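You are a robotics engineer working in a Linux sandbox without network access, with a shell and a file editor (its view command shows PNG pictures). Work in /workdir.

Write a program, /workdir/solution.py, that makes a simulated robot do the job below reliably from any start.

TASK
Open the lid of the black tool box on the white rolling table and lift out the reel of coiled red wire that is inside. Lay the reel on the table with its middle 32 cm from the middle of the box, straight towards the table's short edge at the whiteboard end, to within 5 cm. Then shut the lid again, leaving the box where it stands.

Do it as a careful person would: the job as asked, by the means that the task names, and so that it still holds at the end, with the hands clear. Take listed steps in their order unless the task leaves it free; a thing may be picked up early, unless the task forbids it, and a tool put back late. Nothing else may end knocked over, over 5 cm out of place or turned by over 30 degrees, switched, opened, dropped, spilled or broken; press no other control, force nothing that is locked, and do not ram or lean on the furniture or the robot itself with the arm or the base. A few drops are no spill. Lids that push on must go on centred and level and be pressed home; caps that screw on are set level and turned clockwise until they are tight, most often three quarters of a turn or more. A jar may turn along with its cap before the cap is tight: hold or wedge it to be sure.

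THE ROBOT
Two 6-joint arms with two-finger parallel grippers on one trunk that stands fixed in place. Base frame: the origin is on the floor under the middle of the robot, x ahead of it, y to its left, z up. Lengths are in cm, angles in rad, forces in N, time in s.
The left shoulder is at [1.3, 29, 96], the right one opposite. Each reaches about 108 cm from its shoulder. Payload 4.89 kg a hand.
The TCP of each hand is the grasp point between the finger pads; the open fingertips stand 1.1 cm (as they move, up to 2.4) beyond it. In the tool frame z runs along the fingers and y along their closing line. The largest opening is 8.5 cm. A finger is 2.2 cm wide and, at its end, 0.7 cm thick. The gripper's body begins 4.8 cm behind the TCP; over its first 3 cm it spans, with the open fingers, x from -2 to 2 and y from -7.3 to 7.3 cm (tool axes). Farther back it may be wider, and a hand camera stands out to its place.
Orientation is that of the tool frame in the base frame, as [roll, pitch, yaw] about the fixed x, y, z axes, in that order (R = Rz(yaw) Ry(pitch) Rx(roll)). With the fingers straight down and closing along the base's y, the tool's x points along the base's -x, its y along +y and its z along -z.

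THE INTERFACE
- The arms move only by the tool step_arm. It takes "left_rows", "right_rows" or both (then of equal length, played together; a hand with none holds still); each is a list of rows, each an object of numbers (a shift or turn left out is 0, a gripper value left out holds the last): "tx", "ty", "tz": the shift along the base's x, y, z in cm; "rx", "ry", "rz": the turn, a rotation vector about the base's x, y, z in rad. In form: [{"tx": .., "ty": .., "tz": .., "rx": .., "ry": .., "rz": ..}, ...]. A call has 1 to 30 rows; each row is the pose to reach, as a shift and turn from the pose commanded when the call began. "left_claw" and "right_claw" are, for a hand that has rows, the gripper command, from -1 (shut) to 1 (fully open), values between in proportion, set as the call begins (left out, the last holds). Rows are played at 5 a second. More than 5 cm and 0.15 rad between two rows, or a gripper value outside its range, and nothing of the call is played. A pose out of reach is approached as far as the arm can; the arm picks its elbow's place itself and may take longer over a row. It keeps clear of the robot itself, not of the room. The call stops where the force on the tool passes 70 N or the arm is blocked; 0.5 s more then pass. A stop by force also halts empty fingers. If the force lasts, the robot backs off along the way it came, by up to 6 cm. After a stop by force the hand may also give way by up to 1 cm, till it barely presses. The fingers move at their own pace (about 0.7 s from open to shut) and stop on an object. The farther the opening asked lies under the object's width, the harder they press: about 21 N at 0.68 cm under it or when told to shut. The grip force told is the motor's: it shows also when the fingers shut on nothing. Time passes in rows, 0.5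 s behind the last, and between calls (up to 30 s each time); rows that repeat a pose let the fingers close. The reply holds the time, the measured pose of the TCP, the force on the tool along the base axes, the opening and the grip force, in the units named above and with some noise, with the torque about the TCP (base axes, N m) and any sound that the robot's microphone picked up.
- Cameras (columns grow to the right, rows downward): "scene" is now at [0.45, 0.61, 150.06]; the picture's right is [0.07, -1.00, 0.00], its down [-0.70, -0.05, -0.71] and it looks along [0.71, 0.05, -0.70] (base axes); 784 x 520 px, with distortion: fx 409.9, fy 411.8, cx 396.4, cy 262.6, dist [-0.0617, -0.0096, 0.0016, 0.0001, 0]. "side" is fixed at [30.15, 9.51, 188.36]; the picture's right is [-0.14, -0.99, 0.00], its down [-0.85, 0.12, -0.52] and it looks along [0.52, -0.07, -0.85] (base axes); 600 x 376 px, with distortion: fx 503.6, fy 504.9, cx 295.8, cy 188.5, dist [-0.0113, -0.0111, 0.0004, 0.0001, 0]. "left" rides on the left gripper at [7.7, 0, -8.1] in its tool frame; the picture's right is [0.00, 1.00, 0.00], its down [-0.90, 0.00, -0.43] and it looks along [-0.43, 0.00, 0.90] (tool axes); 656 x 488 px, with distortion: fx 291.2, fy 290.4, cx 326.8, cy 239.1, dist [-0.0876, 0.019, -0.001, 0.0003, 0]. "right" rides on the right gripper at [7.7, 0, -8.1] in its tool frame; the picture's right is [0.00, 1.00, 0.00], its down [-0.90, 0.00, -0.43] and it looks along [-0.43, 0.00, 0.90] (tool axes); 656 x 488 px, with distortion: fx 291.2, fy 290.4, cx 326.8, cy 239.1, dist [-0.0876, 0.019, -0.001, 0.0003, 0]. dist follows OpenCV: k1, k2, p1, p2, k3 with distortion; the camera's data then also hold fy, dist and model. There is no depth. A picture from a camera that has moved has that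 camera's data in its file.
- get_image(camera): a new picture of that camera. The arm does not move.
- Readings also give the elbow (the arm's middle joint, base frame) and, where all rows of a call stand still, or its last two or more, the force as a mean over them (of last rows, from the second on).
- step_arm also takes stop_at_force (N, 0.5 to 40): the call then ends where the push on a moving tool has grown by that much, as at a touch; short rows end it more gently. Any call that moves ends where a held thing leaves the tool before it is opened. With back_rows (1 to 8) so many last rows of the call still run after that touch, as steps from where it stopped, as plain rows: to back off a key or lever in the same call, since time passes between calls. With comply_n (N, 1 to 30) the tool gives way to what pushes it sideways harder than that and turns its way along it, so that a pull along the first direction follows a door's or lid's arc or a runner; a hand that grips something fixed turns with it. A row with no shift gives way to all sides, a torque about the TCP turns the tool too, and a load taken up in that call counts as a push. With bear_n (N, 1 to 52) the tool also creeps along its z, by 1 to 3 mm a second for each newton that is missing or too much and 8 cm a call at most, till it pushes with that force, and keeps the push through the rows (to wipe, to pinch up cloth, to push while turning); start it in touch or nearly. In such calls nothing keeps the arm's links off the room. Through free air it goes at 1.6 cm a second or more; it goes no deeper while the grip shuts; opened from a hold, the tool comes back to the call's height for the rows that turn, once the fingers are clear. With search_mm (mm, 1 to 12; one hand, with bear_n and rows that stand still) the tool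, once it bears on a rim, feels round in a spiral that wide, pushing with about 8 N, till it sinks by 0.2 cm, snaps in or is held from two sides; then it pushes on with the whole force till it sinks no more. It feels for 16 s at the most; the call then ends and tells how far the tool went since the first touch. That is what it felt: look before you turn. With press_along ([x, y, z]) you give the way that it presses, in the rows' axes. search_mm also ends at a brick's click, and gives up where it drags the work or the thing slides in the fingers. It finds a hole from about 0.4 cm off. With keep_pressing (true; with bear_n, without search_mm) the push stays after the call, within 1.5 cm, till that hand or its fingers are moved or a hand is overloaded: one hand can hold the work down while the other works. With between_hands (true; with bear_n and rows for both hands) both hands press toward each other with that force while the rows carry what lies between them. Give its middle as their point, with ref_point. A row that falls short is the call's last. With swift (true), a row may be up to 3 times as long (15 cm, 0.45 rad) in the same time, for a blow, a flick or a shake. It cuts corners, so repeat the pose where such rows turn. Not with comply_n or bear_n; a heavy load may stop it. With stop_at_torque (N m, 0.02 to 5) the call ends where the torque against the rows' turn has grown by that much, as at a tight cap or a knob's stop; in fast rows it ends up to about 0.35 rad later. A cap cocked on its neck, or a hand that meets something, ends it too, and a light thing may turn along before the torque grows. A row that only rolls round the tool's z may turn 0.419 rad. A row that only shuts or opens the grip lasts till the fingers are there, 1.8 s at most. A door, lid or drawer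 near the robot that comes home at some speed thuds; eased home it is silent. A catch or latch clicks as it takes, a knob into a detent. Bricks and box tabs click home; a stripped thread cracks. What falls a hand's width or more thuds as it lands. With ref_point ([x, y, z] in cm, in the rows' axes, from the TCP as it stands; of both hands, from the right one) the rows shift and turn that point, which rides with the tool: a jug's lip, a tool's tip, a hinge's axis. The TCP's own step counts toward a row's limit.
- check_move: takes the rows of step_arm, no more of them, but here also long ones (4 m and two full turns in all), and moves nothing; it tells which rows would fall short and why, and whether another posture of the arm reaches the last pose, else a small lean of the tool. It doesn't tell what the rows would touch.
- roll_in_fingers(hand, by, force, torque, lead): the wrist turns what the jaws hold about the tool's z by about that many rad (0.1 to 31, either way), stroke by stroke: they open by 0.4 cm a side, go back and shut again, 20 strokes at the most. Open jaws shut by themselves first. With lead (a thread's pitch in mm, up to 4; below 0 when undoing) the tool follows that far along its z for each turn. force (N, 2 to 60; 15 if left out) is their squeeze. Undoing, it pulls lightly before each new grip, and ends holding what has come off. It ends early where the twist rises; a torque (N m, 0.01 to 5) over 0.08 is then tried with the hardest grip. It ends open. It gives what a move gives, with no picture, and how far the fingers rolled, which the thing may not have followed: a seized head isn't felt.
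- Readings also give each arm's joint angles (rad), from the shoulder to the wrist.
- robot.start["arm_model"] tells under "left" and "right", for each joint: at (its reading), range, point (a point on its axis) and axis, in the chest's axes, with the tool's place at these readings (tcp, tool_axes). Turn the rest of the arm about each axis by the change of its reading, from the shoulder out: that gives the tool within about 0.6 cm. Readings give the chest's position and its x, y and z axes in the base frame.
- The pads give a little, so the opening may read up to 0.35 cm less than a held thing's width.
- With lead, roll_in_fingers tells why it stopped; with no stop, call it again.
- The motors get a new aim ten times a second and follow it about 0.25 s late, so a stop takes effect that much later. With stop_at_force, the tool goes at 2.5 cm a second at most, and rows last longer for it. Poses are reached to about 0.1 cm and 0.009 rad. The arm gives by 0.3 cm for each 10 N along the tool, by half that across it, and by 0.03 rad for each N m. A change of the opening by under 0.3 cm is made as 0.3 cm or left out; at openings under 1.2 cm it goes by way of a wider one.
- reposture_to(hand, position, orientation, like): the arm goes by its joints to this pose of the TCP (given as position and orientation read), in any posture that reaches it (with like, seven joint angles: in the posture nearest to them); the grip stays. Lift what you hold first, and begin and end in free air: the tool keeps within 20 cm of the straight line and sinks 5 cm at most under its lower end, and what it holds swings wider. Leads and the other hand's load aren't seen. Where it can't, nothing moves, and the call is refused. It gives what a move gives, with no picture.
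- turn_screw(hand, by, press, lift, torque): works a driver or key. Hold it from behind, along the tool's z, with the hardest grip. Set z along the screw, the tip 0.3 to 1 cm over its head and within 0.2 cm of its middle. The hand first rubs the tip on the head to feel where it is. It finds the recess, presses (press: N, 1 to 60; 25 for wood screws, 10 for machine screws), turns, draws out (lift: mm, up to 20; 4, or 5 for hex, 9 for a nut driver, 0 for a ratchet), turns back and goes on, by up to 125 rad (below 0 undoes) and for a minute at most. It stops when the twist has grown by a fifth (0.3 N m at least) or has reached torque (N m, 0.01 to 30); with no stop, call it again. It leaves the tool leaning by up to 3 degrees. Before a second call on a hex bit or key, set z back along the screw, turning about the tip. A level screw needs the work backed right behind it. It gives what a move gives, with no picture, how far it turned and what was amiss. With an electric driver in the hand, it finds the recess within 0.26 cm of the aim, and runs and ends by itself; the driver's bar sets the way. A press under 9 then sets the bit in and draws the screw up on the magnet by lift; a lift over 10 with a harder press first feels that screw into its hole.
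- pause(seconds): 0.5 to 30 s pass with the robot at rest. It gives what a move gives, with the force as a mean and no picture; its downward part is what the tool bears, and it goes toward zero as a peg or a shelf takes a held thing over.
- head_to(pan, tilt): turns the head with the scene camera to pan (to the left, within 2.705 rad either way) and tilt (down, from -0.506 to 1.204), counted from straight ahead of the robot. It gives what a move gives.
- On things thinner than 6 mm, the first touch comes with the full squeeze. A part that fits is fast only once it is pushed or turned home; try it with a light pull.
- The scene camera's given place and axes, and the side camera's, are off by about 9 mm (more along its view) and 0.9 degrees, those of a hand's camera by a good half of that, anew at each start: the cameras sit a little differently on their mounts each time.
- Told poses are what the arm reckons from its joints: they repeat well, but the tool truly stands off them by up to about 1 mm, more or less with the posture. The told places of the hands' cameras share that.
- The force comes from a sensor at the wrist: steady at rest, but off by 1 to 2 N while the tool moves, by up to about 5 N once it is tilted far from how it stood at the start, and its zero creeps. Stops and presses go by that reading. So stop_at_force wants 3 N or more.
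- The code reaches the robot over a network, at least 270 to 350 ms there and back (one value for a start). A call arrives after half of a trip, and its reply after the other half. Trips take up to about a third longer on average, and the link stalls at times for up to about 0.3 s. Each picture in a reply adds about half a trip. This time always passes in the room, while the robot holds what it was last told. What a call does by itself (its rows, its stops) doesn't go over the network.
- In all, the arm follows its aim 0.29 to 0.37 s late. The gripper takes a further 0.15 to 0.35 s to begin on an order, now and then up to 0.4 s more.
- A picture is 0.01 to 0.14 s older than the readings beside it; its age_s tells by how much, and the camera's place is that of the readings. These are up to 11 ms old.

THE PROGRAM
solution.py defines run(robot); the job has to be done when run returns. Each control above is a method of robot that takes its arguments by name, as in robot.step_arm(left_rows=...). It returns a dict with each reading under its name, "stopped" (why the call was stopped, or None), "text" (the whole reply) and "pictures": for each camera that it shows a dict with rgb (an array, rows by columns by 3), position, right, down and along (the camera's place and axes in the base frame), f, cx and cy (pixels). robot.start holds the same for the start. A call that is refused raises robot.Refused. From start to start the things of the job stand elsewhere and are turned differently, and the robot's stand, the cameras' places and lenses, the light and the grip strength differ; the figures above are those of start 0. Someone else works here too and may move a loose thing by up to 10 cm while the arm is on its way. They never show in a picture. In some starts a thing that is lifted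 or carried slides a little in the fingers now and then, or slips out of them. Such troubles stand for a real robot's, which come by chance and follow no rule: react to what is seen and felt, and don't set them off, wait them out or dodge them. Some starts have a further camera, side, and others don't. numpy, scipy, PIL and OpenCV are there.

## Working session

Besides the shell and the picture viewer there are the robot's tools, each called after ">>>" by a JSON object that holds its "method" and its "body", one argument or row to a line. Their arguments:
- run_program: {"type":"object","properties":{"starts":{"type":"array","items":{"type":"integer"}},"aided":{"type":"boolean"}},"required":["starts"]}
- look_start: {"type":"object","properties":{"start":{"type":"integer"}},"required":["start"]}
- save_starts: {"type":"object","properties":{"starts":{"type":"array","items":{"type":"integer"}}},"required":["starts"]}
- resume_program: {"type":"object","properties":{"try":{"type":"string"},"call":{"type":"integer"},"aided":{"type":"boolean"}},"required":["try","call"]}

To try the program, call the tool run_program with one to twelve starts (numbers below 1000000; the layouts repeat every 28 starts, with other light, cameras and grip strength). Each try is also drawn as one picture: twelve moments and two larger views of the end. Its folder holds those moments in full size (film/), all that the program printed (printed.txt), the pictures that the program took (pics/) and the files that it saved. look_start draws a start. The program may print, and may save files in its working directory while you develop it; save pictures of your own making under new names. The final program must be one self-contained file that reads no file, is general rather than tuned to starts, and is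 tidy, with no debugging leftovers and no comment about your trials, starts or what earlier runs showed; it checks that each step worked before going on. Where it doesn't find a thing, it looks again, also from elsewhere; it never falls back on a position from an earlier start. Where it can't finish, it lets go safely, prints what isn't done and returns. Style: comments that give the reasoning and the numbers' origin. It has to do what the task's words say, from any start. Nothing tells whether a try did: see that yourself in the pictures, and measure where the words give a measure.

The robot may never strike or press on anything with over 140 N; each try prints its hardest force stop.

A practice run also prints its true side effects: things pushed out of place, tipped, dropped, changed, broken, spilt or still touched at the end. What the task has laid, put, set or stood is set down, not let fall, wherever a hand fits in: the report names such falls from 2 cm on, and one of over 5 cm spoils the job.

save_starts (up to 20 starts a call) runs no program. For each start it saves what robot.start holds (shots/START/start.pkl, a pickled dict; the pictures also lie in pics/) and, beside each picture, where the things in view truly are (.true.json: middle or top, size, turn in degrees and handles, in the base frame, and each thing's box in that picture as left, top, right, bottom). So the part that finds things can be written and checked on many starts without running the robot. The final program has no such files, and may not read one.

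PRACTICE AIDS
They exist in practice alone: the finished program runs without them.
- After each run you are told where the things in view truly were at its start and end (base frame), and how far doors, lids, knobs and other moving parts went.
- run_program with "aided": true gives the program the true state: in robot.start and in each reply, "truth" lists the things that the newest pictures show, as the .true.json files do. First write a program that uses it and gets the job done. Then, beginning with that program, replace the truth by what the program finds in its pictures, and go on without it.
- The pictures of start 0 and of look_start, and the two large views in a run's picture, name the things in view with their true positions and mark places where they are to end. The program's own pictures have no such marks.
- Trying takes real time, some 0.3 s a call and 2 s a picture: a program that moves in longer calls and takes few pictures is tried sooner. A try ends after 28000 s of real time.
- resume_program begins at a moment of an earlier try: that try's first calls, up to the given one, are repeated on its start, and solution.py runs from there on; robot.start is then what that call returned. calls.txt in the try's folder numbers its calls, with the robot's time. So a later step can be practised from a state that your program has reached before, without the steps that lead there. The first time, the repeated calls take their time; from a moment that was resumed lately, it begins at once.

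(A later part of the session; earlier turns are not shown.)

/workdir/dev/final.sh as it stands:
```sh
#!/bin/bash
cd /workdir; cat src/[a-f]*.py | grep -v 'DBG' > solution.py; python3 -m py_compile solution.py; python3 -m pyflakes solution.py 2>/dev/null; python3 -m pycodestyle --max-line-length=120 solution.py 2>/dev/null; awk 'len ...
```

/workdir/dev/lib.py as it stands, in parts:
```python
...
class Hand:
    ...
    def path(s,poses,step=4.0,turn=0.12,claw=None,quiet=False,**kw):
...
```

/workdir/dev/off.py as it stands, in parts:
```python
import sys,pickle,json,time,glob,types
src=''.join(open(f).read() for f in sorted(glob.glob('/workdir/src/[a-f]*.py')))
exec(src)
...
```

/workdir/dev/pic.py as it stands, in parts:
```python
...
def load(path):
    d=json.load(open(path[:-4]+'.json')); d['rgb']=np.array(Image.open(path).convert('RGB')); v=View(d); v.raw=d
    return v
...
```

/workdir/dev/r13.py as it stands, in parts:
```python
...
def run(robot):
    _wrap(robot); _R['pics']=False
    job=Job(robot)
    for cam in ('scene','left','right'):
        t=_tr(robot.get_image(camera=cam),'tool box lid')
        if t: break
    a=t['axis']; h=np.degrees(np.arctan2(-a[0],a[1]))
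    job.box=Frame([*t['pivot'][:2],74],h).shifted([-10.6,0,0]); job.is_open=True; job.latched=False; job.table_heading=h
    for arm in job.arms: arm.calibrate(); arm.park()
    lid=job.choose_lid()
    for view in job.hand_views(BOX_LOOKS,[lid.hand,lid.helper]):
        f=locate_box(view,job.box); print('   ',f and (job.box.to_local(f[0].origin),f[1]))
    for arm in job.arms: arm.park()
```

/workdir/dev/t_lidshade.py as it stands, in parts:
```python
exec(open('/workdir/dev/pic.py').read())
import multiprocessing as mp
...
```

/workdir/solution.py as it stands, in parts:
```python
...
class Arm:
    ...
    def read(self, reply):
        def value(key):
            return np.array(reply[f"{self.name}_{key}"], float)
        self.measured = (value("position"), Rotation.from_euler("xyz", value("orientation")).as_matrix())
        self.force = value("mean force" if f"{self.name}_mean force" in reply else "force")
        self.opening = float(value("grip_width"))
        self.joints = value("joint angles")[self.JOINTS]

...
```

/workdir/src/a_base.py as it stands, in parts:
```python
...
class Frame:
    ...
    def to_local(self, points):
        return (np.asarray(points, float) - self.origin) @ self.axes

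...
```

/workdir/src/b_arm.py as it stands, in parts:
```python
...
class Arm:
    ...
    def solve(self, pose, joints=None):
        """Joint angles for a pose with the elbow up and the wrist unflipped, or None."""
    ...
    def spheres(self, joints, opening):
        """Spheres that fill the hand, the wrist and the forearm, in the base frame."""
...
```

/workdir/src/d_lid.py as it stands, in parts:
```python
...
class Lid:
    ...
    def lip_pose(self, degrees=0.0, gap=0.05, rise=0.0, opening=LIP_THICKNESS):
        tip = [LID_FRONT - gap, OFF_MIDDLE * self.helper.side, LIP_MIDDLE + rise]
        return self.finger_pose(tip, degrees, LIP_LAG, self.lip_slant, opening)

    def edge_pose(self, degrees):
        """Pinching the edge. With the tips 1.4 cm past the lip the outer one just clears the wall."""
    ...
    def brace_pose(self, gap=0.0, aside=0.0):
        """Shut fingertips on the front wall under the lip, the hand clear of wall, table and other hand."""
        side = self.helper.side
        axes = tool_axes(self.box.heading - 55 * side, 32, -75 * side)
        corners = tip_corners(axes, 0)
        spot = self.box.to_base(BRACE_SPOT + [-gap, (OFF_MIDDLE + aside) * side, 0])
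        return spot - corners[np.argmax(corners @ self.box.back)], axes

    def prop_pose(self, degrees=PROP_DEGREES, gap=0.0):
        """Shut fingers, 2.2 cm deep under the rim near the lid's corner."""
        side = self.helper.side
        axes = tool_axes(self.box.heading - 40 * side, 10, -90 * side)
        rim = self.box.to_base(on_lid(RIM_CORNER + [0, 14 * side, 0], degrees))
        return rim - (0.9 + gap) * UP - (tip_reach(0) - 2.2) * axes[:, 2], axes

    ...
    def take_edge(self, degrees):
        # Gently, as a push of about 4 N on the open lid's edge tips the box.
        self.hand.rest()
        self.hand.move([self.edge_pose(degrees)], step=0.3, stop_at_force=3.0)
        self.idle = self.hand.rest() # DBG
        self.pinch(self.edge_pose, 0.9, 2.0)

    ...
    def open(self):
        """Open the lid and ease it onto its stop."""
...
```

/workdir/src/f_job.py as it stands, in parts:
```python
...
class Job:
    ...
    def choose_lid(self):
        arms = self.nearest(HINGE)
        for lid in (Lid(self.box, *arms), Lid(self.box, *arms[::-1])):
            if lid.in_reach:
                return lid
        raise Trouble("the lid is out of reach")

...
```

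```bash
cd /workdir; ls dev | head -100; ls shots | head -40 | tr '\n' ' '; cat > dev/cl2.py <<'E'
import sys,pickle,json,glob,numpy as np
sys.path.insert(0,'/workdir')
import importlib.util
src=''.join(l for f in sorted(glob.glob('/workdir/src/[a-f]*.py')) for l in open(f) if 'DBG' not in l)
S={}; exec(src,S)
np.set_printoptions(precision=1,suppress=True,linewidth=180)
class R: pass
for st in range(28):
    try: r=R(); r.start=pickle.load(open(f'/workdir/shots/{st}/start.pkl','rb'))
    except Exception as e: print(st,e); continue
    tr=None
    for f in glob.glob(f'/workdir/shots/{st}/**/*.true.json',recursive=True):
        d=json.load(open(f))
        for t in (d if isinstance(d,list) else d.get('things',d.get('truth',[]))):
            if t['name']=='tool box lid': tr=t
    if tr is None: print(st,'none'); continue
    a=tr['axis']; h=np.degrees(np.arctan2(-a[0],a[1]))
    b=S['Frame'](np.zeros(3),h); b=S['Frame'](np.array(tr['pivot'])-b.axes@S['HINGE'],h)
    j=S['Job'](r); j.box=b; lid=j.choose_lid()
    out=[]
    for name,arm,pose in (('edge50',lid.hand,lid.edge_pose(50)),('edge50b',lid.hand,S['backed'](lid.edge_pose(50),7)),('lip',lid.hand,lid.lip_pose()),('prop',lid.helper,lid.prop_pose()),('brace',lid.helper,lid.brace_pose())):
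        sp=arm.spheres(arm.solve(pose),1.0)[12:]
        loc=b.to_local(sp[:,:3]); low=loc[:,2]-sp[:,3]; k=np.argmin(low)
        out.append(f"{name} low {low[k]:.1f} at u {loc[k,0]:.0f} box {S['clearance'](sp,b,50 if name not in ('lip','brace') else 0):.1f}")
    print(st,lid.hand.name,lid.edge_slant,lid.last_pitch,' | '.join(out))
E
python3 dev/cl2.py
```

```text
cam.py
dbg.py
e1.py
e10.py
e2.py
e3.py
e4.py
e5.py
e6.py
e7.py
e8.py
e9.py
final.sh
final_v1.py
final_v2.py
final_v3.py
kin.py
lib.py
m0.png
m12.png
m18.png
m24.png
m6.png
mk.sh
mont.py
off.py
pic.py
r1.py
r10.py
r11.py
r12.py
r13.py
r14.py
r15.py
r16.py
r2.py
r3.py
r4.py
r5.py
r6.py
r7.py
r8.py
r9.py
reel.pkl
rim_133.png
search.py
slips_041.png
t1.py
t10.py
t11.py
t12.py
t2.py
t3.py
t4.py
t5.py
t6.py
t7.py
t8.py
t9.py
t_149.py
t_149b.py
t_b3.py
t_brace.py
t_brace2.py
t_clear.py
t_clear2.py
t_coarse.py
t_lidpath.py
t_lidshade.py
t_margin.py
t_one.py
t_paths.py
t_plan.py
t_reach.py
t_table.py
t_wall.py
v.png
0 1 10 11 12 13 14 15 16 17 18 19 2 20 21 22 23 24 25 26 27 3 4 5 6 7 8 9 0 left 0 40 edge50 low 8.3 at u -37 box 4.9 | edge50b low 6.9 at u -45 box 11.9 | lip low 1.5 at u -52 box 6.3 | prop low 15.9 at u -10 box 2.5 | brace low 2.8 at u -13 box 1.1
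1 left 0 40 edge50 low 8.1 at u -26 box 4.9 | edge50b low 6.6 at u -33 box 11.9 | lip low 0.9 at u -40 box 6.2 | prop low 15.8 at u -17 box 2.5 | brace low 2.6 at u -22 box 1.1
2 left -10 40 edge50 low 8.1 at u -22 box 4.9 | edge50b low 6.7 at u -28 box 11.8 | lip low 0.8 at u -34 box 6.2 | prop low 15.8 at u -21 box 2.5 | brace low 3.0 at u -26 box 1.1
3 left 0 40 edge50 low 8.3 at u -36 box 4.9 | edge50b low 6.9 at u -44 box 11.9 | lip low 1.5 at u -52 box 6.3 | prop low 15.9 at u -10 box 2.5 | brace low 2.8 at u -13 box 1.1
4 left 0 40 edge50 low 8.3 at u -33 box 4.9 | edge50b low 6.9 at u -40 box 11.9 | lip low 1.5 at u -48 box 6.3 | prop low 15.9 at u -10 box 2.5 | brace low 2.8 at u -13 box 1.1
5 left 0 40 edge50 low 8.3 at u -37 box 4.9 | edge50b low 6.9 at u -45 box 11.9 | lip low 1.5 at u -52 box 6.3 | prop low 15.9 at u -5 box 2.5 | brace low 2.8 at u -8 box 1.1
6 left 0 40 edge50 low 8.1 at u -24 box 4.9 | edge50b low 6.6 at u -31 box 11.8 | lip low 0.8 at u -38 box 6.2 | prop low 15.8 at u -19 box 2.5 | brace low 2.8 at u -23 box 1.1
7 left 0 40 edge50 low 8.1 at u -25 box 4.9 | edge50b low 6.7 at u -32 box 11.8 | lip low 0.8 at u -39 box 6.2 | prop low 15.8 at u -18 box 2.5 | brace low 2.7 at u -23 box 1.1
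8 left 0 40 edge50 low 8.3 at u -37 box 4.9 | edge50b low 7.0 at u -45 box 11.9 | lip low 1.6 at u -52 box 6.3 | prop low 15.9 at u -5 box 2.5 | brace low 2.8 at u -8 box 1.1
9 left 0 40 edge50 low 8.1 at u -20 box 4.4 | edge50b low 6.7 at u -27 box 10.6 | lip low 0.8 at u -34 box 6.2 | prop low 15.8 at u -21 box 2.5 | brace low 3.0 at u -26 box 1.1
10 right 0 40 edge50 low 8.1 at u -21 box 3.6 | edge50b low 6.7 at u -28 box 9.7 | lip low 0.8 at u -34 box 6.2 | prop low 15.8 at u -20 box 2.5 | brace low 3.1 at u -24 box 1.1
11 left -20 40 edge50 low 8.3 at u -19 box 4.0 | edge50b low 7.0 at u -26 box 10.8 | lip low 0.8 at u -30 box 6.2 | prop low 15.9 at u -23 box 2.5 | brace low 3.4 at u -28 box 1.1
12 right -10 40 edge50 low 8.1 at u -20 box 3.6 | edge50b low 6.7 at u -26 box 10.0 | lip low 0.8 at u -32 box 6.2 | prop low 15.8 at u -22 box 2.5 | brace low 3.2 at u -26 box 1.1
13 left 0 40 edge50 low 8.1 at u -20 box 4.3 | edge50b low 6.7 at u -27 box 10.5 | lip low 0.8 at u -34 box 6.2 | prop low 15.8 at u -20 box 2.5 | brace low 3.0 at u -24 box 1.1
14 right 0 40 edge50 low 8.1 at u -21 box 2.6 | edge50b low 6.7 at u -27 box 8.6 | lip low 0.8 at u -33 box 6.2 | prop low 15.9 at u -22 box 2.5 | brace low 3.2 at u -26 box 1.1
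15 left 0 40 edge50 low 8.1 at u -26 box 4.9 | edge50b low 6.6 at u -33 box 11.8 | lip low 0.9 at u -41 box 6.2 | prop low 15.8 at u -17 box 2.5 | brace low 2.7 at u -22 box 1.1
16 left 0 40 edge50 low 8.1 at u -22 box 4.3 | edge50b low 6.7 at u -28 box 10.4 | lip low 0.8 at u -35 box 6.2 | prop low 15.8 at u -20 box 2.5 | brace low 3.0 at u -24 box 1.1
17 left 0 40 edge50 low 8.1 at u -24 box 4.9 | edge50b low 6.6 at u -31 box 11.8 | lip low 0.8 at u -39 box 6.2 | prop low 15.8 at u -16 box 2.5 | brace low 2.7 at u -20 box 1.1
18 left 0 40 edge50 low 8.1 at u -23 box 4.9 | edge50b low 6.7 at u -29 box 11.7 | lip low 0.8 at u -36 box 6.2 | prop low 15.8 at u -18 box 2.5 | brace low 2.8 at u -22 box 1.1
19 left 0 40 edge50 low 8.1 at u -21 box 4.9 | edge50b low 6.7 at u -27 box 11.3 | lip low 0.8 at u -35 box 6.2 | prop low 15.8 at u -20 box 2.5 | brace low 2.9 at u -25 box 1.1
20 left 0 40 edge50 low 8.1 at u -22 box 4.9 | edge50b low 6.7 at u -28 box 11.8 | lip low 0.8 at u -36 box 6.2 | prop low 15.8 at u -19 box 2.5 | brace low 2.8 at u -24 box 1.1
21 right -20 40 edge50 low 8.3 at u -20 box 3.8 | edge50b low 7.0 at u -27 box 10.6 | lip low 0.8 at u -32 box 6.2 | prop low 15.9 at u -23 box 2.5 | brace low 3.5 at u -28 box 1.1
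22 left 0 40 edge50 low 8.1 at u -23 box 4.9 | edge50b low 6.7 at u -29 box 11.9 | lip low 0.8 at u -36 box 6.2 | prop low 15.8 at u -20 box 2.5 | brace low 2.9 at u -24 box 1.1
23 left 0 40 edge50 low 8.1 at u -22 box 4.9 | edge50b low 6.6 at u -28 box 11.7 | lip low 0.8 at u -36 box 6.2 | prop low 15.8 at u -19 box 2.5 | brace low 2.8 at u -24 box 1.1
24 left -10 40 edge50 low 8.1 at u -19 box 3.0 | edge50b low 6.7 at u -25 box 9.3 | lip low 0.8 at u -31 box 6.2 | prop low 15.9 at u -23 box 2.5 | brace low 3.4 at u -28 box 1.1
25 left 0 40 edge50 low 8.1 at u -22 box 4.3 | edge50b low 6.7 at u -28 box 10.4 | lip low 0.8 at u -35 box 6.2 | prop low 15.8 at u -21 box 2.5 | brace low 3.0 at u -25 box 1.1
26 left 0 40 edge50 low 8.1 at u -22 box 4.9 | edge50b low 6.7 at u -28 box 11.7 | lip low 0.8 at u -36 box 6.2 | prop low 15.8 at u -19 box 2.5 | brace low 2.8 at u -24 box 1.1
27 right -20 40 edge50 low 8.3 at u -19 box 3.7 | edge50b low 7.0 at u -25 box 10.5 | lip low 0.8 at u -30 box 6.2 | prop low 15.9 at u -23 box 2.5 | brace low 3.5 at u -28 box 1.1
```

```bash
cd /workdir; python3 - <<'E'
p='src/d_lid.py'
s=open(p).read()
old="        # Gently, as a push of about 4 N on the open lid's edge tips the box.\n"
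new="        # Slowly and stopping at a touch, as little force this high up tips the box.\n"
assert old in s
open(p,'w').write(s.replace(old,new))
E
dev/final.sh; grep -n -i 'DBG\|truth\|open(\|start [0-9]\|trial\|debug' solution.py; cp solution.py dev/final_v4.py; diff dev/final_v3.py dev/final_v4.py
```

```text
1244 solution.py
853:    def open(self):
1156:                    lid.open()
477a478,486
> def lid_contrast(view, box):
>     """How much lighter than the box's front wall the picture is where the open lid would stand."""
>     across = np.arange(-12, 13, 3)
>     lid = view.pixel(box.to_base(on_lid([(u, v, 0) for u in (-7, -9, -11) for v in across], OPEN_DEGREES)))
>     wall = view.pixel(box.to_base([(-BOX_WALLS[0], v, 6) for v in across]))
>     # The lighter quarter counts, as dark fingers may cover much of that place.
>     return np.percentile(view.sample(lid), 75) - np.median(view.sample(wall))
> 
> 
559c568,571
<     is_open = fits[1][0] > fits[0][0]
---
>     # The outlines share their front half, so either finds the box. Behind a shut one
>     # the table shows, over 1.1 (in log) lighter than the box; an open lid is as dark as the box.
>     behind = lid_contrast(view, max(fits, key=lambda fit: fit[0])[1])
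>     is_open = bool(behind < 0.55)
561c573,574
<     return (box, is_open) if contrast > 0.7 else None
---
>     # Shadows and the hand take up to a third of the outline; clutter with no box in it gives under a half.
>     return (box, is_open) if contrast > 0.58 else None
770c783
<         self.hand.move([self.edge_pose(degrees)], step=1.5)
---
>         # Slowly and stopping at a touch, as little force this high up tips the box.
771a785
>         self.hand.move([self.edge_pose(degrees)], step=0.3, stop_at_force=3.0)
```

>>> {"method": "run_program", "body": {
  "starts": [183,184,185,186,187,188,189,190,191,192,193,194]
}}

```text
start 183: the program ran to its end; ended at 313 s after 120 calls; force stops 0; side effects: none; picture: runs/058_start183/film.png
truly, at the start (base frame, cm): tool box lid middle [89.9, 33.6, 90.7], turned to -0.0 degrees (shut 0.0, open 105.0); rolling table top top [103.5, 59.4, 74.0], turned -90.0 degrees
truly, at the end (base frame, cm): tool box lid middle [89.9, 33.6, 90.7], turned to -0.0 degrees (shut 0.0, open 105.0); wire reel middle [90.3, 1.7, 75.4], turned -60.0 degrees; rolling table top top [103.5, 59.4, 74.0], turned -90.0 degrees
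truly, parts that move: tool box lid turns from 0 (shut) to 105 (open) degrees: -0 at the start, -0 to 105 on the way, -0 at the end
The reel lies on its place and the lid is shut.

start 184: the program ran to its end; ended at 312 s after 121 calls; force stops 0; side effects: none; picture: runs/058_start184/film.png
truly, at the start (base frame, cm): tool box lid middle [84.4, 13.0, 90.7], turned to -0.0 degrees (shut 0.0, open 105.0); rolling table top top [98.0, 39.0, 74.0], turned -90.0 degrees
truly, at the end (base frame, cm): tool box lid middle [84.5, 13.0, 90.7], turned to -0.0 degrees (shut 0.0, open 105.0); wire reel middle [83.9, -19.2, 75.4], turned -89.0 degrees; rolling table top top [98.0, 39.0, 74.0], turned -90.0 degrees
truly, parts that move: tool box lid turns from 0 (shut) to 105 (open) degrees: -0 at the start, -0 to 105 on the way, -0 at the end
The reel lies on its place and the lid is shut.

start 185: the program ran to its end; ended at 308 s after 126 calls; force stops 0; side effects: none; picture: runs/058_start185/film.png
truly, at the start (base frame, cm): tool box lid middle [84.9, 25.4, 90.7], turned to -0.0 degrees (shut 0.0, open 105.0); rolling table top top [98.5, 51.4, 74.0], turned -90.0 degrees
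truly, at the end (base frame, cm): tool box lid middle [84.8, 25.5, 90.7], turned to -0.0 degrees (shut 0.0, open 105.0); wire reel middle [85.7, -6.6, 75.4], turned -60.0 degrees; rolling table top top [98.5, 51.4, 74.0], turned -90.0 degrees
truly, parts that move: tool box lid turns from 0 (shut) to 105 (open) degrees: -0 at the start, -0 to 105 on the way, -0 at the end
The reel lies on its place and the lid is shut.

start 186: the program ran to its end; ended at 383 s after 153 calls; force stops 0; side effects: none; picture: runs/058_start186/film.png
truly, at the start (base frame, cm): tool box lid middle [81.6, 18.0, 90.7], turned to -0.0 degrees (shut 0.0, open 105.0); rolling table top top [95.2, 44.0, 74.0], turned -90.0 degrees
truly, at the end (base frame, cm): tool box lid middle [81.6, 18.0, 90.7], turned to -0.0 degrees (shut 0.0, open 105.0); wire reel middle [81.8, -13.8, 75.4], turned -90.0 degrees; rolling table top top [95.2, 44.0, 74.0], turned -90.0 degrees
truly, parts that move: tool box lid turns from 0 (shut) to 105 (open) degrees: -0 at the start, -0 to 105 on the way, -0 at the end
Looking for the reel again, as the right hand ended 23.4 cm off its aim (stopped in row 11 (right hand): the held thing left the tool; the commanded pose is now the measured one).
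Looking for the reel again, as the right hand ended 23.6 cm off its aim (stopped in row 8 (right hand): the held thing left the tool; the commanded pose is now the measured one).
The reel lies on its place and the lid is shut.

start 187: the program ran to its end; ended at 310 s after 121 calls; force stops 0; side effects: none; picture: runs/058_start187/film.png
truly, at the start (base frame, cm): tool box lid middle [84.9, 15.8, 90.7], turned to -0.0 degrees (shut 0.0, open 105.0); rolling table top top [98.5, 41.8, 74.0], turned -90.0 degrees
truly, at the end (base frame, cm): tool box lid middle [85.0, 15.8, 90.7], turned to -0.0 degrees (shut 0.0, open 105.0); wire reel middle [84.8, -16.4, 75.4], turned -89.0 degrees; rolling table top top [98.5, 41.8, 74.0], turned -90.0 degrees
truly, parts that move: tool box lid turns from 0 (shut) to 105 (open) degrees: -0 at the start, -0 to 105 on the way, -0 at the end
The reel lies on its place and the lid is shut.

start 188: the program ran to its end; ended at 308 s after 121 calls; force stops 0; side effects: none; picture: runs/058_start188/film.png
truly, at the start (base frame, cm): tool box lid middle [82.2, 18.0, 90.7], turned to -0.0 degrees (shut 0.0, open 105.0); rolling table top top [95.8, 44.0, 74.0], turned -90.0 degrees
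truly, at the end (base frame, cm): tool box lid middle [82.0, 17.9, 90.7], turned to -0.0 degrees (shut 0.0, open 105.0); wire reel middle [82.2, -13.9, 75.4], turned -90.0 degrees; rolling table top top [95.8, 44.0, 74.0], turned -90.0 degrees
truly, parts that move: tool box lid turns from 0 (shut) to 105 (open) degrees: -0 at the start, -0 to 105 on the way, -0 at the end
The reel lies on its place and the lid is shut.

start 189: the program ran to its end; ended at 308 s after 122 calls; force stops 0; side effects: none; picture: runs/058_start189/film.png
truly, at the start (base frame, cm): tool box lid middle [84.9, -1.0, 90.7], turned to -0.0 degrees (shut 0.0, open 105.0); rolling table top top [98.5, 25.0, 74.0], turned -90.0 degrees
truly, at the end (base frame, cm): tool box lid middle [84.9, -1.0, 90.7], turned to -0.0 degrees (shut 0.0, open 105.0); wire reel middle [84.9, -33.0, 75.4], turned -90.0 degrees; rolling table top top [98.5, 25.0, 74.0], turned -90.0 degrees
truly, parts that move: tool box lid turns from 0 (shut) to 105 (open) degrees: -0 at the start, -0 to 105 on the way, -0 at the end
The reel lies on its place and the lid is shut.

start 190: the program ran to its end; ended at 313 s after 125 calls; force stops 0; side effects: none; picture: runs/058_start190/film.png
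truly, at the start (base frame, cm): tool box lid middle [84.9, 18.4, 90.7], turned to -0.0 degrees (shut 0.0, open 105.0); rolling table top top [98.5, 44.4, 74.0], turned -90.0 degrees
truly, at the end (base frame, cm): tool box lid middle [85.1, 18.4, 90.7], turned to -0.0 degrees (shut 0.0, open 105.0); wire reel middle [84.4, -13.3, 75.4], turned -90.0 degrees; rolling table top top [98.5, 44.4, 74.0], turned -90.0 degrees
truly, parts that move: tool box lid turns from 0 (shut) to 105 (open) degrees: -0 at the start, -0 to 105 on the way, -0 at the end
The reel lies on its place and the lid is shut.

start 191: the program ran to its end; ended at 305 s after 120 calls; force stops 0; side effects: none; picture: runs/058_start191/film.png
truly, at the start (base frame, cm): tool box lid middle [81.5, 18.0, 90.7], turned to -0.0 degrees (shut 0.0, open 105.0); rolling table top top [95.1, 44.0, 74.0], turned -90.0 degrees
truly, at the end (base frame, cm): tool box lid middle [81.5, 18.0, 90.7], turned to -0.0 degrees (shut 0.0, open 105.0); wire reel middle [81.3, -14.4, 75.4], turned -89.0 degrees; rolling table top top [95.1, 44.0, 74.0], turned -90.0 degrees
truly, parts that move: tool box lid turns from 0 (shut) to 105 (open) degrees: -0 at the start, -0 to 105 on the way, -0 at the end
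The reel lies on its place and the lid is shut.

start 192: the program ran to its end; ended at 325 s after 122 calls; force stops 0; side effects: none; picture: runs/058_start192/film.png
truly, at the start (base frame, cm): tool box lid middle [84.9, 3.2, 90.7], turned to -0.0 degrees (shut 0.0, open 105.0); rolling table top top [98.5, 29.2, 74.0], turned -90.0 degrees
truly, at the end (base frame, cm): tool box lid middle [84.9, 3.2, 90.7], turned to -0.0 degrees (shut 0.0, open 105.0); wire reel middle [85.7, -28.9, 75.4], turned -90.0 degrees
truly, parts that move: tool box lid turns from 0 (shut) to 105 (open) degrees: -0 at the start, -0 to 105 on the way, -0 at the end
The reel lies on its place and the lid is shut.

start 193: the program ran to its end; ended at 354 s after 133 calls; force stops 0; side effects: none; picture: runs/058_start193/film.png
truly, at the start (base frame, cm): tool box lid middle [84.6, 13.0, 90.7], turned to -0.0 degrees (shut 0.0, open 105.0); rolling table top top [98.2, 39.0, 74.0], turned -90.0 degrees
truly, at the end (base frame, cm): tool box lid middle [84.6, 13.0, 90.7], turned to -0.0 degrees (shut 0.0, open 105.0); wire reel middle [84.4, -19.1, 75.4], turned -87.0 degrees; rolling table top top [98.2, 39.0, 74.0], turned -90.0 degrees
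truly, parts that move: tool box lid turns from 0 (shut) to 105 (open) degrees: -0 at the start, -0 to 105 on the way, -0 at the end
Looking for the reel again, as the right hand ended 25.0 cm off its aim (stopped in row 7 (right hand): the held thing left the tool; the commanded pose is now the measured one).
The reel lies on its place and the lid is shut.

start 194: the program ran to its end; ended at 304 s after 121 calls; force stops 0; side effects: none; picture: runs/058_start194/film.png
truly, at the start (base frame, cm): tool box lid middle [81.8, 18.0, 90.7], turned to -0.0 degrees (shut 0.0, open 105.0); rolling table top top [95.4, 44.0, 74.0], turned -90.0 degrees
truly, at the end (base frame, cm): tool box lid middle [81.9, 18.0, 90.7], turned to -0.0 degrees (shut 0.0, open 105.0); wire reel middle [82.0, -14.3, 75.4], turned -89.0 degrees; rolling table top top [95.4, 44.0, 74.0], turned -90.0 degrees
truly, parts that move: tool box lid turns from 0 (shut) to 105 (open) degrees: -0 at the start, -0 to 105 on the way, -0 at the end
The reel lies on its place and the lid is shut.
```

>>> {"method": "run_program", "body": {
  "starts": [195,196,197,198,199,200,201,202,203,204,205,206]
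}}

```text
start 195: the program ran to its end; ended at 316 s after 123 calls; force stops 0; side effects: none; picture: runs/059_start195/film.png
truly, at the start (base frame, cm): tool box lid middle [84.9, -0.7, 90.7], turned to -0.0 degrees (shut 0.0, open 105.0); rolling table top top [98.5, 25.3, 74.0], turned -90.0 degrees
truly, at the end (base frame, cm): tool box lid middle [84.8, -0.8, 90.7], turned to -0.0 degrees (shut 0.0, open 105.0); wire reel middle [85.5, -32.7, 75.4], turned -89.0 degrees; rolling table top top [98.5, 25.3, 74.0], turned -90.0 degrees
truly, parts that move: tool box lid turns from 0 (shut) to 105 (open) degrees: -0 at the start, -0 to 105 on the way, -0 at the end
The reel lies on its place and the lid is shut.

start 196: the program ran to its end; ended at 311 s after 124 calls; force stops 0; side effects: none; picture: runs/059_start196/film.png
truly, at the start (base frame, cm): tool box lid middle [86.5, 9.6, 90.7], turned to -0.0 degrees (shut 0.0, open 105.0)
truly, at the end (base frame, cm): tool box lid middle [86.8, 9.7, 90.7], turned to -0.0 degrees (shut 0.0, open 105.0); wire reel middle [64.0, -13.0, 75.4], turned -135.0 degrees
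truly, parts that move: tool box lid turns from 0 (shut) to 105 (open) degrees: -0 at the start, -0 to 105 on the way, -0 at the end
The reel lies on its place and the lid is shut.

start 197: the program ran to its end; ended at 306 s after 123 calls; force stops 0; side effects: none; picture: runs/059_start197/film.png
truly, at the start (base frame, cm): tool box lid middle [84.9, 32.2, 90.7], turned to -0.0 degrees (shut 0.0, open 105.0); rolling table top top [98.5, 58.2, 74.0], turned -90.0 degrees
truly, at the end (base frame, cm): tool box lid middle [84.9, 32.3, 90.7], turned to -0.0 degrees (shut 0.0, open 105.0); wire reel middle [84.9, 0.4, 75.4], turned -90.0 degrees; rolling table top top [98.5, 58.2, 74.0], turned -90.0 degrees
truly, parts that move: tool box lid turns from 0 (shut) to 105 (open) degrees: -0 at the start, -0 to 105 on the way, -0 at the end
The reel lies on its place and the lid is shut.

start 198: the program ran to its end; ended at 376 s after 148 calls; force stops 0; side effects: none; picture: runs/059_start198/film.png
truly, at the start (base frame, cm): tool box lid middle [88.5, 13.0, 90.7], turned to -0.0 degrees (shut 0.0, open 105.0); rolling table top top [102.1, 39.0, 74.0], turned -90.0 degrees
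truly, at the end (base frame, cm): tool box lid middle [88.6, 13.1, 90.7], turned to -0.0 degrees (shut 0.0, open 105.0); wire reel middle [88.5, -19.1, 75.4], turned -92.0 degrees
truly, parts that move: tool box lid turns from 0 (shut) to 105 (open) degrees: -0 at the start, -0 to 105 on the way, -0 at the end
Looking for the reel again, as the right hand ended 24.6 cm off its aim (stopped in row 8 (right hand): the held thing left the tool; the commanded pose is now the measured one).
Looking for the reel again, as the right hand ended 3.5 cm off its aim (stopped in row 6 (right hand): the held thing left the tool; the commanded pose is now the measured one).
The reel lies on its place and the lid is shut.

start 199: the program ran to its end; ended at 313 s after 122 calls; force stops 0; side effects: none; picture: runs/059_start199/film.png
truly, at the start (base frame, cm): tool box lid middle [80.7, 8.4, 90.7], turned to -0.0 degrees (shut 0.0, open 105.0); rolling table top top [108.7, 17.2, 74.0], turned -135.0 degrees
truly, at the end (base frame, cm): tool box lid middle [80.8, 8.5, 90.7], turned to -0.0 degrees (shut 0.0, open 105.0); wire reel middle [57.7, -14.2, 75.4], turned -135.0 degrees; rolling table top top [108.7, 17.2, 74.0], turned -135.0 degrees
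truly, parts that move: tool box lid turns from 0 (shut) to 105 (open) degrees: -0 at the start, -0 to 105 on the way, -0 at the end
The reel lies on its place and the lid is shut.

start 200: the program ran to its end; ended at 304 s after 123 calls; force stops 0; side effects: none; picture: runs/059_start200/film.png
truly, at the start (base frame, cm): tool box lid middle [81.2, 7.9, 90.7], turned to -0.0 degrees (shut 0.0, open 105.0); rolling table top top [109.2, 16.6, 74.0], turned -135.0 degrees
truly, at the end (base frame, cm): tool box lid middle [81.4, 7.9, 90.7], turned to -0.0 degrees (shut 0.0, open 105.0); wire reel middle [59.0, -14.8, 75.4], turned -135.0 degrees; rolling table top top [109.2, 16.6, 74.0], turned -135.0 degrees
truly, parts that move: tool box lid turns from 0 (shut) to 105 (open) degrees: -0 at the start, -0 to 105 on the way, -0 at the end
The reel lies on its place and the lid is shut.

start 201: the program ran to its end; ended at 328 s after 122 calls; force stops 0; side effects: none; picture: runs/059_start201/film.png
truly, at the start (base frame, cm): tool box lid middle [86.6, 9.6, 90.7], turned to -0.0 degrees (shut 0.0, open 105.0)
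truly, at the end (base frame, cm): tool box lid middle [86.7, 9.6, 90.7], turned to -0.0 degrees (shut 0.0, open 105.0); wire reel middle [64.2, -13.0, 75.4], turned -135.0 degrees
truly, parts that move: tool box lid turns from 0 (shut) to 105 (open) degrees: -0 at the start, -0 to 105 on the way, -0 at the end
The reel lies on its place and the lid is shut.

start 202: the program ran to its end; ended at 314 s after 123 calls; force stops 0; side effects: none; picture: runs/059_start202/film.png
truly, at the start (base frame, cm): tool box lid middle [84.9, 23.4, 90.7], turned to -0.0 degrees (shut 0.0, open 105.0)
truly, at the end (base frame, cm): tool box lid middle [85.0, 23.4, 90.7], turned to -0.0 degrees (shut 0.0, open 105.0); wire reel middle [85.5, -9.1, 75.4], turned -59.0 degrees
truly, parts that move: tool box lid turns from 0 (shut) to 105 (open) degrees: -0 at the start, -0 to 105 on the way, -0 at the end
The reel lies on its place and the lid is shut.

start 203: the program ran to its end; ended at 312 s after 122 calls; force stops 0; side effects: none; picture: runs/059_start203/film.png
truly, at the start (base frame, cm): tool box lid middle [84.9, 28.1, 90.7], turned to -0.0 degrees (shut 0.0, open 105.0); rolling table top top [98.5, 54.1, 74.0], turned -90.0 degrees
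truly, at the end (base frame, cm): tool box lid middle [84.8, 28.2, 90.7], turned to -0.0 degrees (shut 0.0, open 105.0); wire reel middle [85.6, -4.0, 75.4], turned -90.0 degrees; rolling table top top [98.5, 54.1, 74.0], turned -90.0 degrees
truly, parts that move: tool box lid turns from 0 (shut) to 105 (open) degrees: -0 at the start, -0 to 105 on the way, -0 at the end
The reel lies on its place and the lid is shut.

start 204: the program ran to its end; ended at 304 s after 122 calls; force stops 0; side effects: none; picture: runs/059_start204/film.png
truly, at the start (base frame, cm): tool box lid middle [85.2, 11.0, 90.7], turned to -0.0 degrees (shut 0.0, open 105.0)
truly, at the end (base frame, cm): tool box lid middle [85.4, 11.0, 90.7], turned to -0.0 degrees (shut 0.0, open 105.0); wire reel middle [62.7, -11.8, 75.4], turned -136.0 degrees
truly, parts that move: tool box lid turns from 0 (shut) to 105 (open) degrees: -0 at the start, -0 to 105 on the way, -0 at the end
The reel lies on its place and the lid is shut.

start 205: the program ran to its end; ended at 312 s after 120 calls; force stops 0; side effects: none; picture: runs/059_start205/film.png
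truly, at the start (base frame, cm): tool box lid middle [86.1, 13.0, 90.7], turned to -0.0 degrees (shut 0.0, open 105.0)
truly, at the end (base frame, cm): tool box lid middle [86.1, 12.9, 90.7], turned to -0.0 degrees (shut 0.0, open 105.0); wire reel middle [86.0, -19.0, 75.4], turned -89.0 degrees
truly, parts that move: tool box lid turns from 0 (shut) to 105 (open) degrees: -0 at the start, -0 to 105 on the way, -0 at the end
The reel lies on its place and the lid is shut.

start 206: the program ran to its end; ended at 328 s after 136 calls; force stops 0; side effects: none; picture: runs/059_start206/film.png
truly, at the start (base frame, cm): tool box lid middle [84.9, -10.4, 90.7], turned to -0.0 degrees (shut 0.0, open 105.0); rolling table top top [98.5, 15.6, 74.0], turned -90.0 degrees
truly, at the end (base frame, cm): tool box lid middle [85.0, -10.5, 90.7], turned to -0.0 degrees (shut 0.0, open 105.0); wire reel middle [84.9, -42.6, 75.4], turned -89.0 degrees; rolling table top top [98.5, 15.6, 74.0], turned -90.0 degrees
truly, parts that move: tool box lid turns from 0 (shut) to 105 (open) degrees: -0 at the start, -0 to 105 on the way, -0 at the end
Looking for the reel again, as the right hand ended 25.6 cm off its aim (stopped in row 6 (right hand): the held thing left the tool; the commanded pose is now the measured one).
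The reel lies on its place and the lid is shut.
```

>>> {"method": "run_program", "body": {
  "starts": [207,208,209,210,211,212,213,214,215,216,217,218]
}}

```text
start 207: the program ran to its end; ended at 319 s after 122 calls; force stops 0; side effects: none; picture: runs/060_start207/film.png
truly, at the start (base frame, cm): tool box lid middle [84.9, 2.1, 90.7], turned to -0.0 degrees (shut 0.0, open 105.0); rolling table top top [98.5, 28.1, 74.0], turned -90.0 degrees
truly, at the end (base frame, cm): tool box lid middle [85.0, 2.0, 90.7], turned to -0.0 degrees (shut 0.0, open 105.0); wire reel middle [85.5, -29.9, 75.4], turned -89.0 degrees; rolling table top top [98.5, 28.1, 74.0], turned -90.0 degrees
truly, parts that move: tool box lid turns from 0 (shut) to 105 (open) degrees: -0 at the start, -0 to 105 on the way, -0 at the end
The reel lies on its place and the lid is shut.

start 208: the program ran to its end; ended at 303 s after 122 calls; force stops 0; side effects: none; picture: runs/060_start208/film.png
truly, at the start (base frame, cm): tool box lid middle [84.9, -6.0, 90.7], turned to -0.0 degrees (shut 0.0, open 105.0); rolling table top top [98.5, 20.0, 74.0], turned -90.0 degrees
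truly, at the end (base frame, cm): tool box lid middle [84.9, -6.0, 90.7], turned to -0.0 degrees (shut 0.0, open 105.0); wire reel middle [84.7, -38.1, 75.4], turned -90.0 degrees; rolling table top top [98.5, 20.0, 74.0], turned -90.0 degrees
truly, parts that move: tool box lid turns from 0 (shut) to 105 (open) degrees: -0 at the start, -0 to 105 on the way, -0 at the end
The reel lies on its place and the lid is shut.

start 209: the program ran to its end; ended at 315 s after 120 calls; force stops 0; side effects: none; picture: runs/060_start209/film.png
truly, at the start (base frame, cm): tool box lid middle [85.4, 13.0, 90.7], turned to -0.0 degrees (shut 0.0, open 105.0); rolling table top top [99.0, 39.0, 74.0], turned -90.0 degrees
truly, at the end (base frame, cm): tool box lid middle [85.4, 13.0, 90.7], turned to -0.0 degrees (shut 0.0, open 105.0); wire reel middle [85.4, -18.9, 75.4], turned -90.0 degrees; rolling table top top [99.0, 39.0, 74.0], turned -90.0 degrees
truly, parts that move: tool box lid turns from 0 (shut) to 105 (open) degrees: -0 at the start, -0 to 105 on the way, -0 at the end
The reel lies on its place and the lid is shut.

start 210: the program ran to its end; ended at 297 s after 121 calls; force stops 0; side effects: none; picture: runs/060_start210/film.png
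truly, at the start (base frame, cm): tool box lid middle [84.9, -6.1, 90.7], turned to -0.0 degrees (shut 0.0, open 105.0); rolling table top top [98.5, 19.9, 74.0], turned -90.0 degrees
truly, at the end (base frame, cm): tool box lid middle [84.9, -6.2, 90.7], turned to -0.0 degrees (shut 0.0, open 105.0); wire reel middle [84.8, -38.5, 75.4], turned -90.0 degrees; rolling table top top [98.5, 19.9, 74.0], turned -90.0 degrees
truly, parts that move: tool box lid turns from 0 (shut) to 105 (open) degrees: -0 at the start, -0 to 105 on the way, -0 at the end
The reel lies on its place and the lid is shut.

start 211: the program ran to its end; ended at 320 s after 121 calls; force stops 0; side effects: none; picture: runs/060_start211/film.png
truly, at the start (base frame, cm): tool box lid middle [89.9, 33.6, 90.7], turned to -0.0 degrees (shut 0.0, open 105.0); rolling table top top [103.5, 59.4, 74.0], turned -90.0 degrees
truly, at the end (base frame, cm): tool box lid middle [89.7, 33.8, 90.7], turned to -0.0 degrees (shut 0.0, open 105.0); wire reel middle [90.3, 1.9, 75.4], turned -89.0 degrees; rolling table top top [103.5, 59.4, 74.0], turned -90.0 degrees
truly, parts that move: tool box lid turns from 0 (shut) to 105 (open) degrees: -0 at the start, -0 to 105 on the way, -0 at the end
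The reel lies on its place and the lid is shut.

start 212: the program ran to its end; ended at 318 s after 122 calls; force stops 0; side effects: none; picture: runs/060_start212/film.png
truly, at the start (base frame, cm): tool box lid middle [84.4, 13.0, 90.7], turned to -0.0 degrees (shut 0.0, open 105.0); rolling table top top [98.0, 39.0, 74.0], turned -90.0 degrees
truly, at the end (base frame, cm): tool box lid middle [84.2, 13.0, 90.7], turned to -0.0 degrees (shut 0.0, open 105.0); wire reel middle [85.1, -19.1, 75.4], turned -89.0 degrees; rolling table top top [98.0, 39.0, 74.0], turned -90.0 degrees
truly, parts that move: tool box lid turns from 0 (shut) to 105 (open) degrees: -0 at the start, -0 to 105 on the way, -0 at the end
The reel lies on its place and the lid is shut.

start 213: the program ran to its end; ended at 341 s after 137 calls; force stops 0; side effects: none; picture: runs/060_start213/film.png
truly, at the start (base frame, cm): tool box lid middle [84.9, 25.4, 90.7], turned to -0.0 degrees (shut 0.0, open 105.0); rolling table top top [98.5, 51.4, 74.0], turned -90.0 degrees
truly, at the end (base frame, cm): tool box lid middle [85.0, 25.3, 90.7], turned to -0.0 degrees (shut 0.0, open 105.0); wire reel middle [85.0, -6.5, 75.4], turned -93.0 degrees; rolling table top top [98.5, 51.4, 74.0], turned -90.0 degrees
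truly, parts that move: tool box lid turns from 0 (shut) to 105 (open) degrees: -0 at the start, -0 to 105 on the way, -0 at the end
Looking for the reel again, as the left hand ended 24.5 cm off its aim (stopped in row 8 (left hand): the held thing left the tool; the commanded pose is now the measured one).
The reel lies on its place and the lid is shut.

start 214: the program ran to its end; ended at 310 s after 121 calls; force stops 0; side effects: none; picture: runs/060_start214/film.png
truly, at the start (base frame, cm): tool box lid middle [81.6, 18.0, 90.7], turned to -0.0 degrees (shut 0.0, open 105.0); rolling table top top [95.2, 44.0, 74.0], turned -90.0 degrees
truly, at the end (base frame, cm): tool box lid middle [81.7, 17.9, 90.7], turned to -0.0 degrees (shut 0.0, open 105.0); wire reel middle [82.1, -14.2, 75.4], turned -90.0 degrees; rolling table top top [95.2, 44.0, 74.0], turned -90.0 degrees
truly, parts that move: tool box lid turns from 0 (shut) to 105 (open) degrees: -0 at the start, -0 to 105 on the way, -0 at the end
The reel lies on its place and the lid is shut.

start 215: the program ran to its end; ended at 345 s after 137 calls; force stops 0; side effects: none; picture: runs/060_start215/film.png
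truly, at the start (base frame, cm): tool box lid middle [84.9, 15.8, 90.7], turned to -0.0 degrees (shut 0.0, open 105.0); rolling table top top [98.5, 41.8, 74.0], turned -90.0 degrees
truly, at the end (base frame, cm): tool box lid middle [85.0, 15.8, 90.7], turned to -0.0 degrees (shut 0.0, open 105.0); wire reel middle [85.5, -16.9, 75.4], turned -88.0 degrees
truly, parts that move: tool box lid turns from 0 (shut) to 105 (open) degrees: -0 at the start, -0 to 105 on the way, -0 at the end
Looking for the reel again, as the right hand ended 3.9 cm off its aim (stopped in row 5 (right hand): the held thing left the tool; the commanded pose is now the measured one).
The reel lies on its place and the lid is shut.

start 216: the program ran to its end; ended at 327 s after 122 calls; force stops 0; side effects: none; picture: runs/060_start216/film.png
truly, at the start (base frame, cm): tool box lid middle [82.2, 18.0, 90.7], turned to -0.0 degrees (shut 0.0, open 105.0); rolling table top top [95.8, 44.0, 74.0], turned -90.0 degrees
truly, at the end (base frame, cm): tool box lid middle [82.1, 18.0, 90.7], turned to -0.0 degrees (shut 0.0, open 105.0); wire reel middle [82.5, -14.4, 75.4], turned -90.0 degrees
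truly, parts that move: tool box lid turns from 0 (shut) to 105 (open) degrees: -0 at the start, -0 to 105 on the way, -0 at the end
The reel lies on its place and the lid is shut.

start 217: the program ran to its end; ended at 309 s after 120 calls; force stops 0; side effects: none; picture: runs/060_start217/film.png
truly, at the start (base frame, cm): tool box lid middle [84.9, -1.0, 90.7], turned to -0.0 degrees (shut 0.0, open 105.0); rolling table top top [98.5, 25.0, 74.0], turned -90.0 degrees
truly, at the end (base frame, cm): tool box lid middle [84.9, -1.0, 90.7], turned to -0.0 degrees (shut 0.0, open 105.0); wire reel middle [84.8, -32.9, 75.4], turned -90.0 degrees; rolling table top top [98.5, 25.0, 74.0], turned -90.0 degrees
truly, parts that move: tool box lid turns from 0 (shut) to 105 (open) degrees: -0 at the start, -0 to 105 on the way, -0 at the end
The reel lies on its place and the lid is shut.

start 218: the program ran to its end; ended at 320 s after 124 calls; force stops 0; side effects: none; picture: runs/060_start218/film.png
truly, at the start (base frame, cm): tool box lid middle [84.9, 18.4, 90.7], turned to -0.0 degrees (shut 0.0, open 105.0); rolling table top top [98.5, 44.4, 74.0], turned -90.0 degrees
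truly, at the end (base frame, cm): tool box lid middle [84.9, 18.4, 90.7], turned to -0.0 degrees (shut 0.0, open 105.0); wire reel middle [85.2, -13.8, 75.4], turned -60.0 degrees
truly, parts that move: tool box lid turns from 0 (shut) to 105 (open) degrees: -0 at the start, -0 to 105 on the way, -0 at the end
The reel lies on its place and the lid is shut.
```

```bash
cd /workdir; cmp solution.py dev/final_v4.py && cmp solution.py runs/060_start218/solution.py && echo same; python3 - <<'E'
import numpy as np
# start, box at start, box at end, reel at end, table heading
d={183:(89.9,33.6,89.9,33.6,90.3,1.7,0),184:(84.4,13,84.5,13,83.9,-19.2,0),185:(84.9,25.4,84.8,25.5,85.7,-6.6,0),186:(81.6,18,81.6,18,81.8,-13.8,0),
187:(84.9,15.8,85,15.8,84.8,-16.4,0),188:(82.2,18,82,17.9,82.2,-13.9,0),189:(84.9,-1,84.9,-1,84.9,-33,0),190:(84.9,18.4,85.1,18.4,84.4,-13.3,0),
191:(81.5,18,81.5,18,81.3,-14.4,0),192:(84.9,3.2,84.9,3.2,85.7,-28.9,0),193:(84.6,13,84.6,13,84.4,-19.1,0),194:(81.8,18,81.9,18,82,-14.3,0),
195:(84.9,-.7,84.8,-.8,85.5,-32.7,0),196:(86.5,9.6,86.8,9.7,64,-13,-45),197:(84.9,32.2,84.9,32.3,84.9,.4,0),198:(88.5,13,88.6,13.1,88.5,-19.1,0),
199:(80.7,8.4,80.8,8.5,57.7,-14.2,-45),200:(81.2,7.9,81.4,7.9,59,-14.8,-45),201:(86.6,9.6,86.7,9.6,64.2,-13,-45),202:(84.9,23.4,85,23.4,85.5,-9.1,0),
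203:(84.9,28.1,84.8,28.2,85.6,-4,0),204:(85.2,11,85.4,11,62.7,-11.8,-45),205:(86.1,13,86.1,12.9,86,-19,0),206:(84.9,-10.4,85,-10.5,84.9,-42.6,0),
207:(84.9,2.1,85,2,85.5,-29.9,0),208:(84.9,-6,84.9,-6,84.7,-38.1,0),209:(85.4,13,85.4,13,85.4,-18.9,0),210:(84.9,-6.1,84.9,-6.2,84.8,-38.5,0),
211:(89.9,33.6,89.7,33.8,90.3,1.9,0),212:(84.4,13,84.2,13,85.1,-19.1,0),213:(84.9,25.4,85,25.3,85,-6.5,0),214:(81.6,18,81.7,17.9,82.1,-14.2,0),
215:(84.9,15.8,85,15.8,85.5,-16.9,0),216:(82.2,18,82.1,18,82.5,-14.4,0),217:(84.9,-1,84.9,-1,84.8,-32.9,0),218:(84.9,18.4,84.9,18.4,85.2,-13.8,0)}
e=[];m=[]
for k,(a,b,c,f,x,y,h) in d.items():
    h=np.radians(h); g=np.array([a,b])+32*np.array([np.sin(h),-np.cos(h)])
    e.append(np.hypot(*(g-[x,y]))); m.append(np.hypot(a-c,b-f))
print(len(d),'reel error max %.2f'%max(e),'box moved max %.2f'%max(m),'layouts',len({k%28 for k in d}))
E
grep -c 'left the tool' runs/05[89]_*/printed.txt runs/060_*/printed.txt | grep -v ':0'; grep -l Easing runs/05[89]_*/printed.txt runs/060_*/printed.txt
```

```text
same
36 reel error max 0.92 box moved max 0.32 layouts 28
runs/058_start186/printed.txt:2
runs/058_start193/printed.txt:1
runs/059_start198/printed.txt:2
runs/059_start206/printed.txt:1
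runs/060_start213/printed.txt:1
runs/060_start215/printed.txt:1
```

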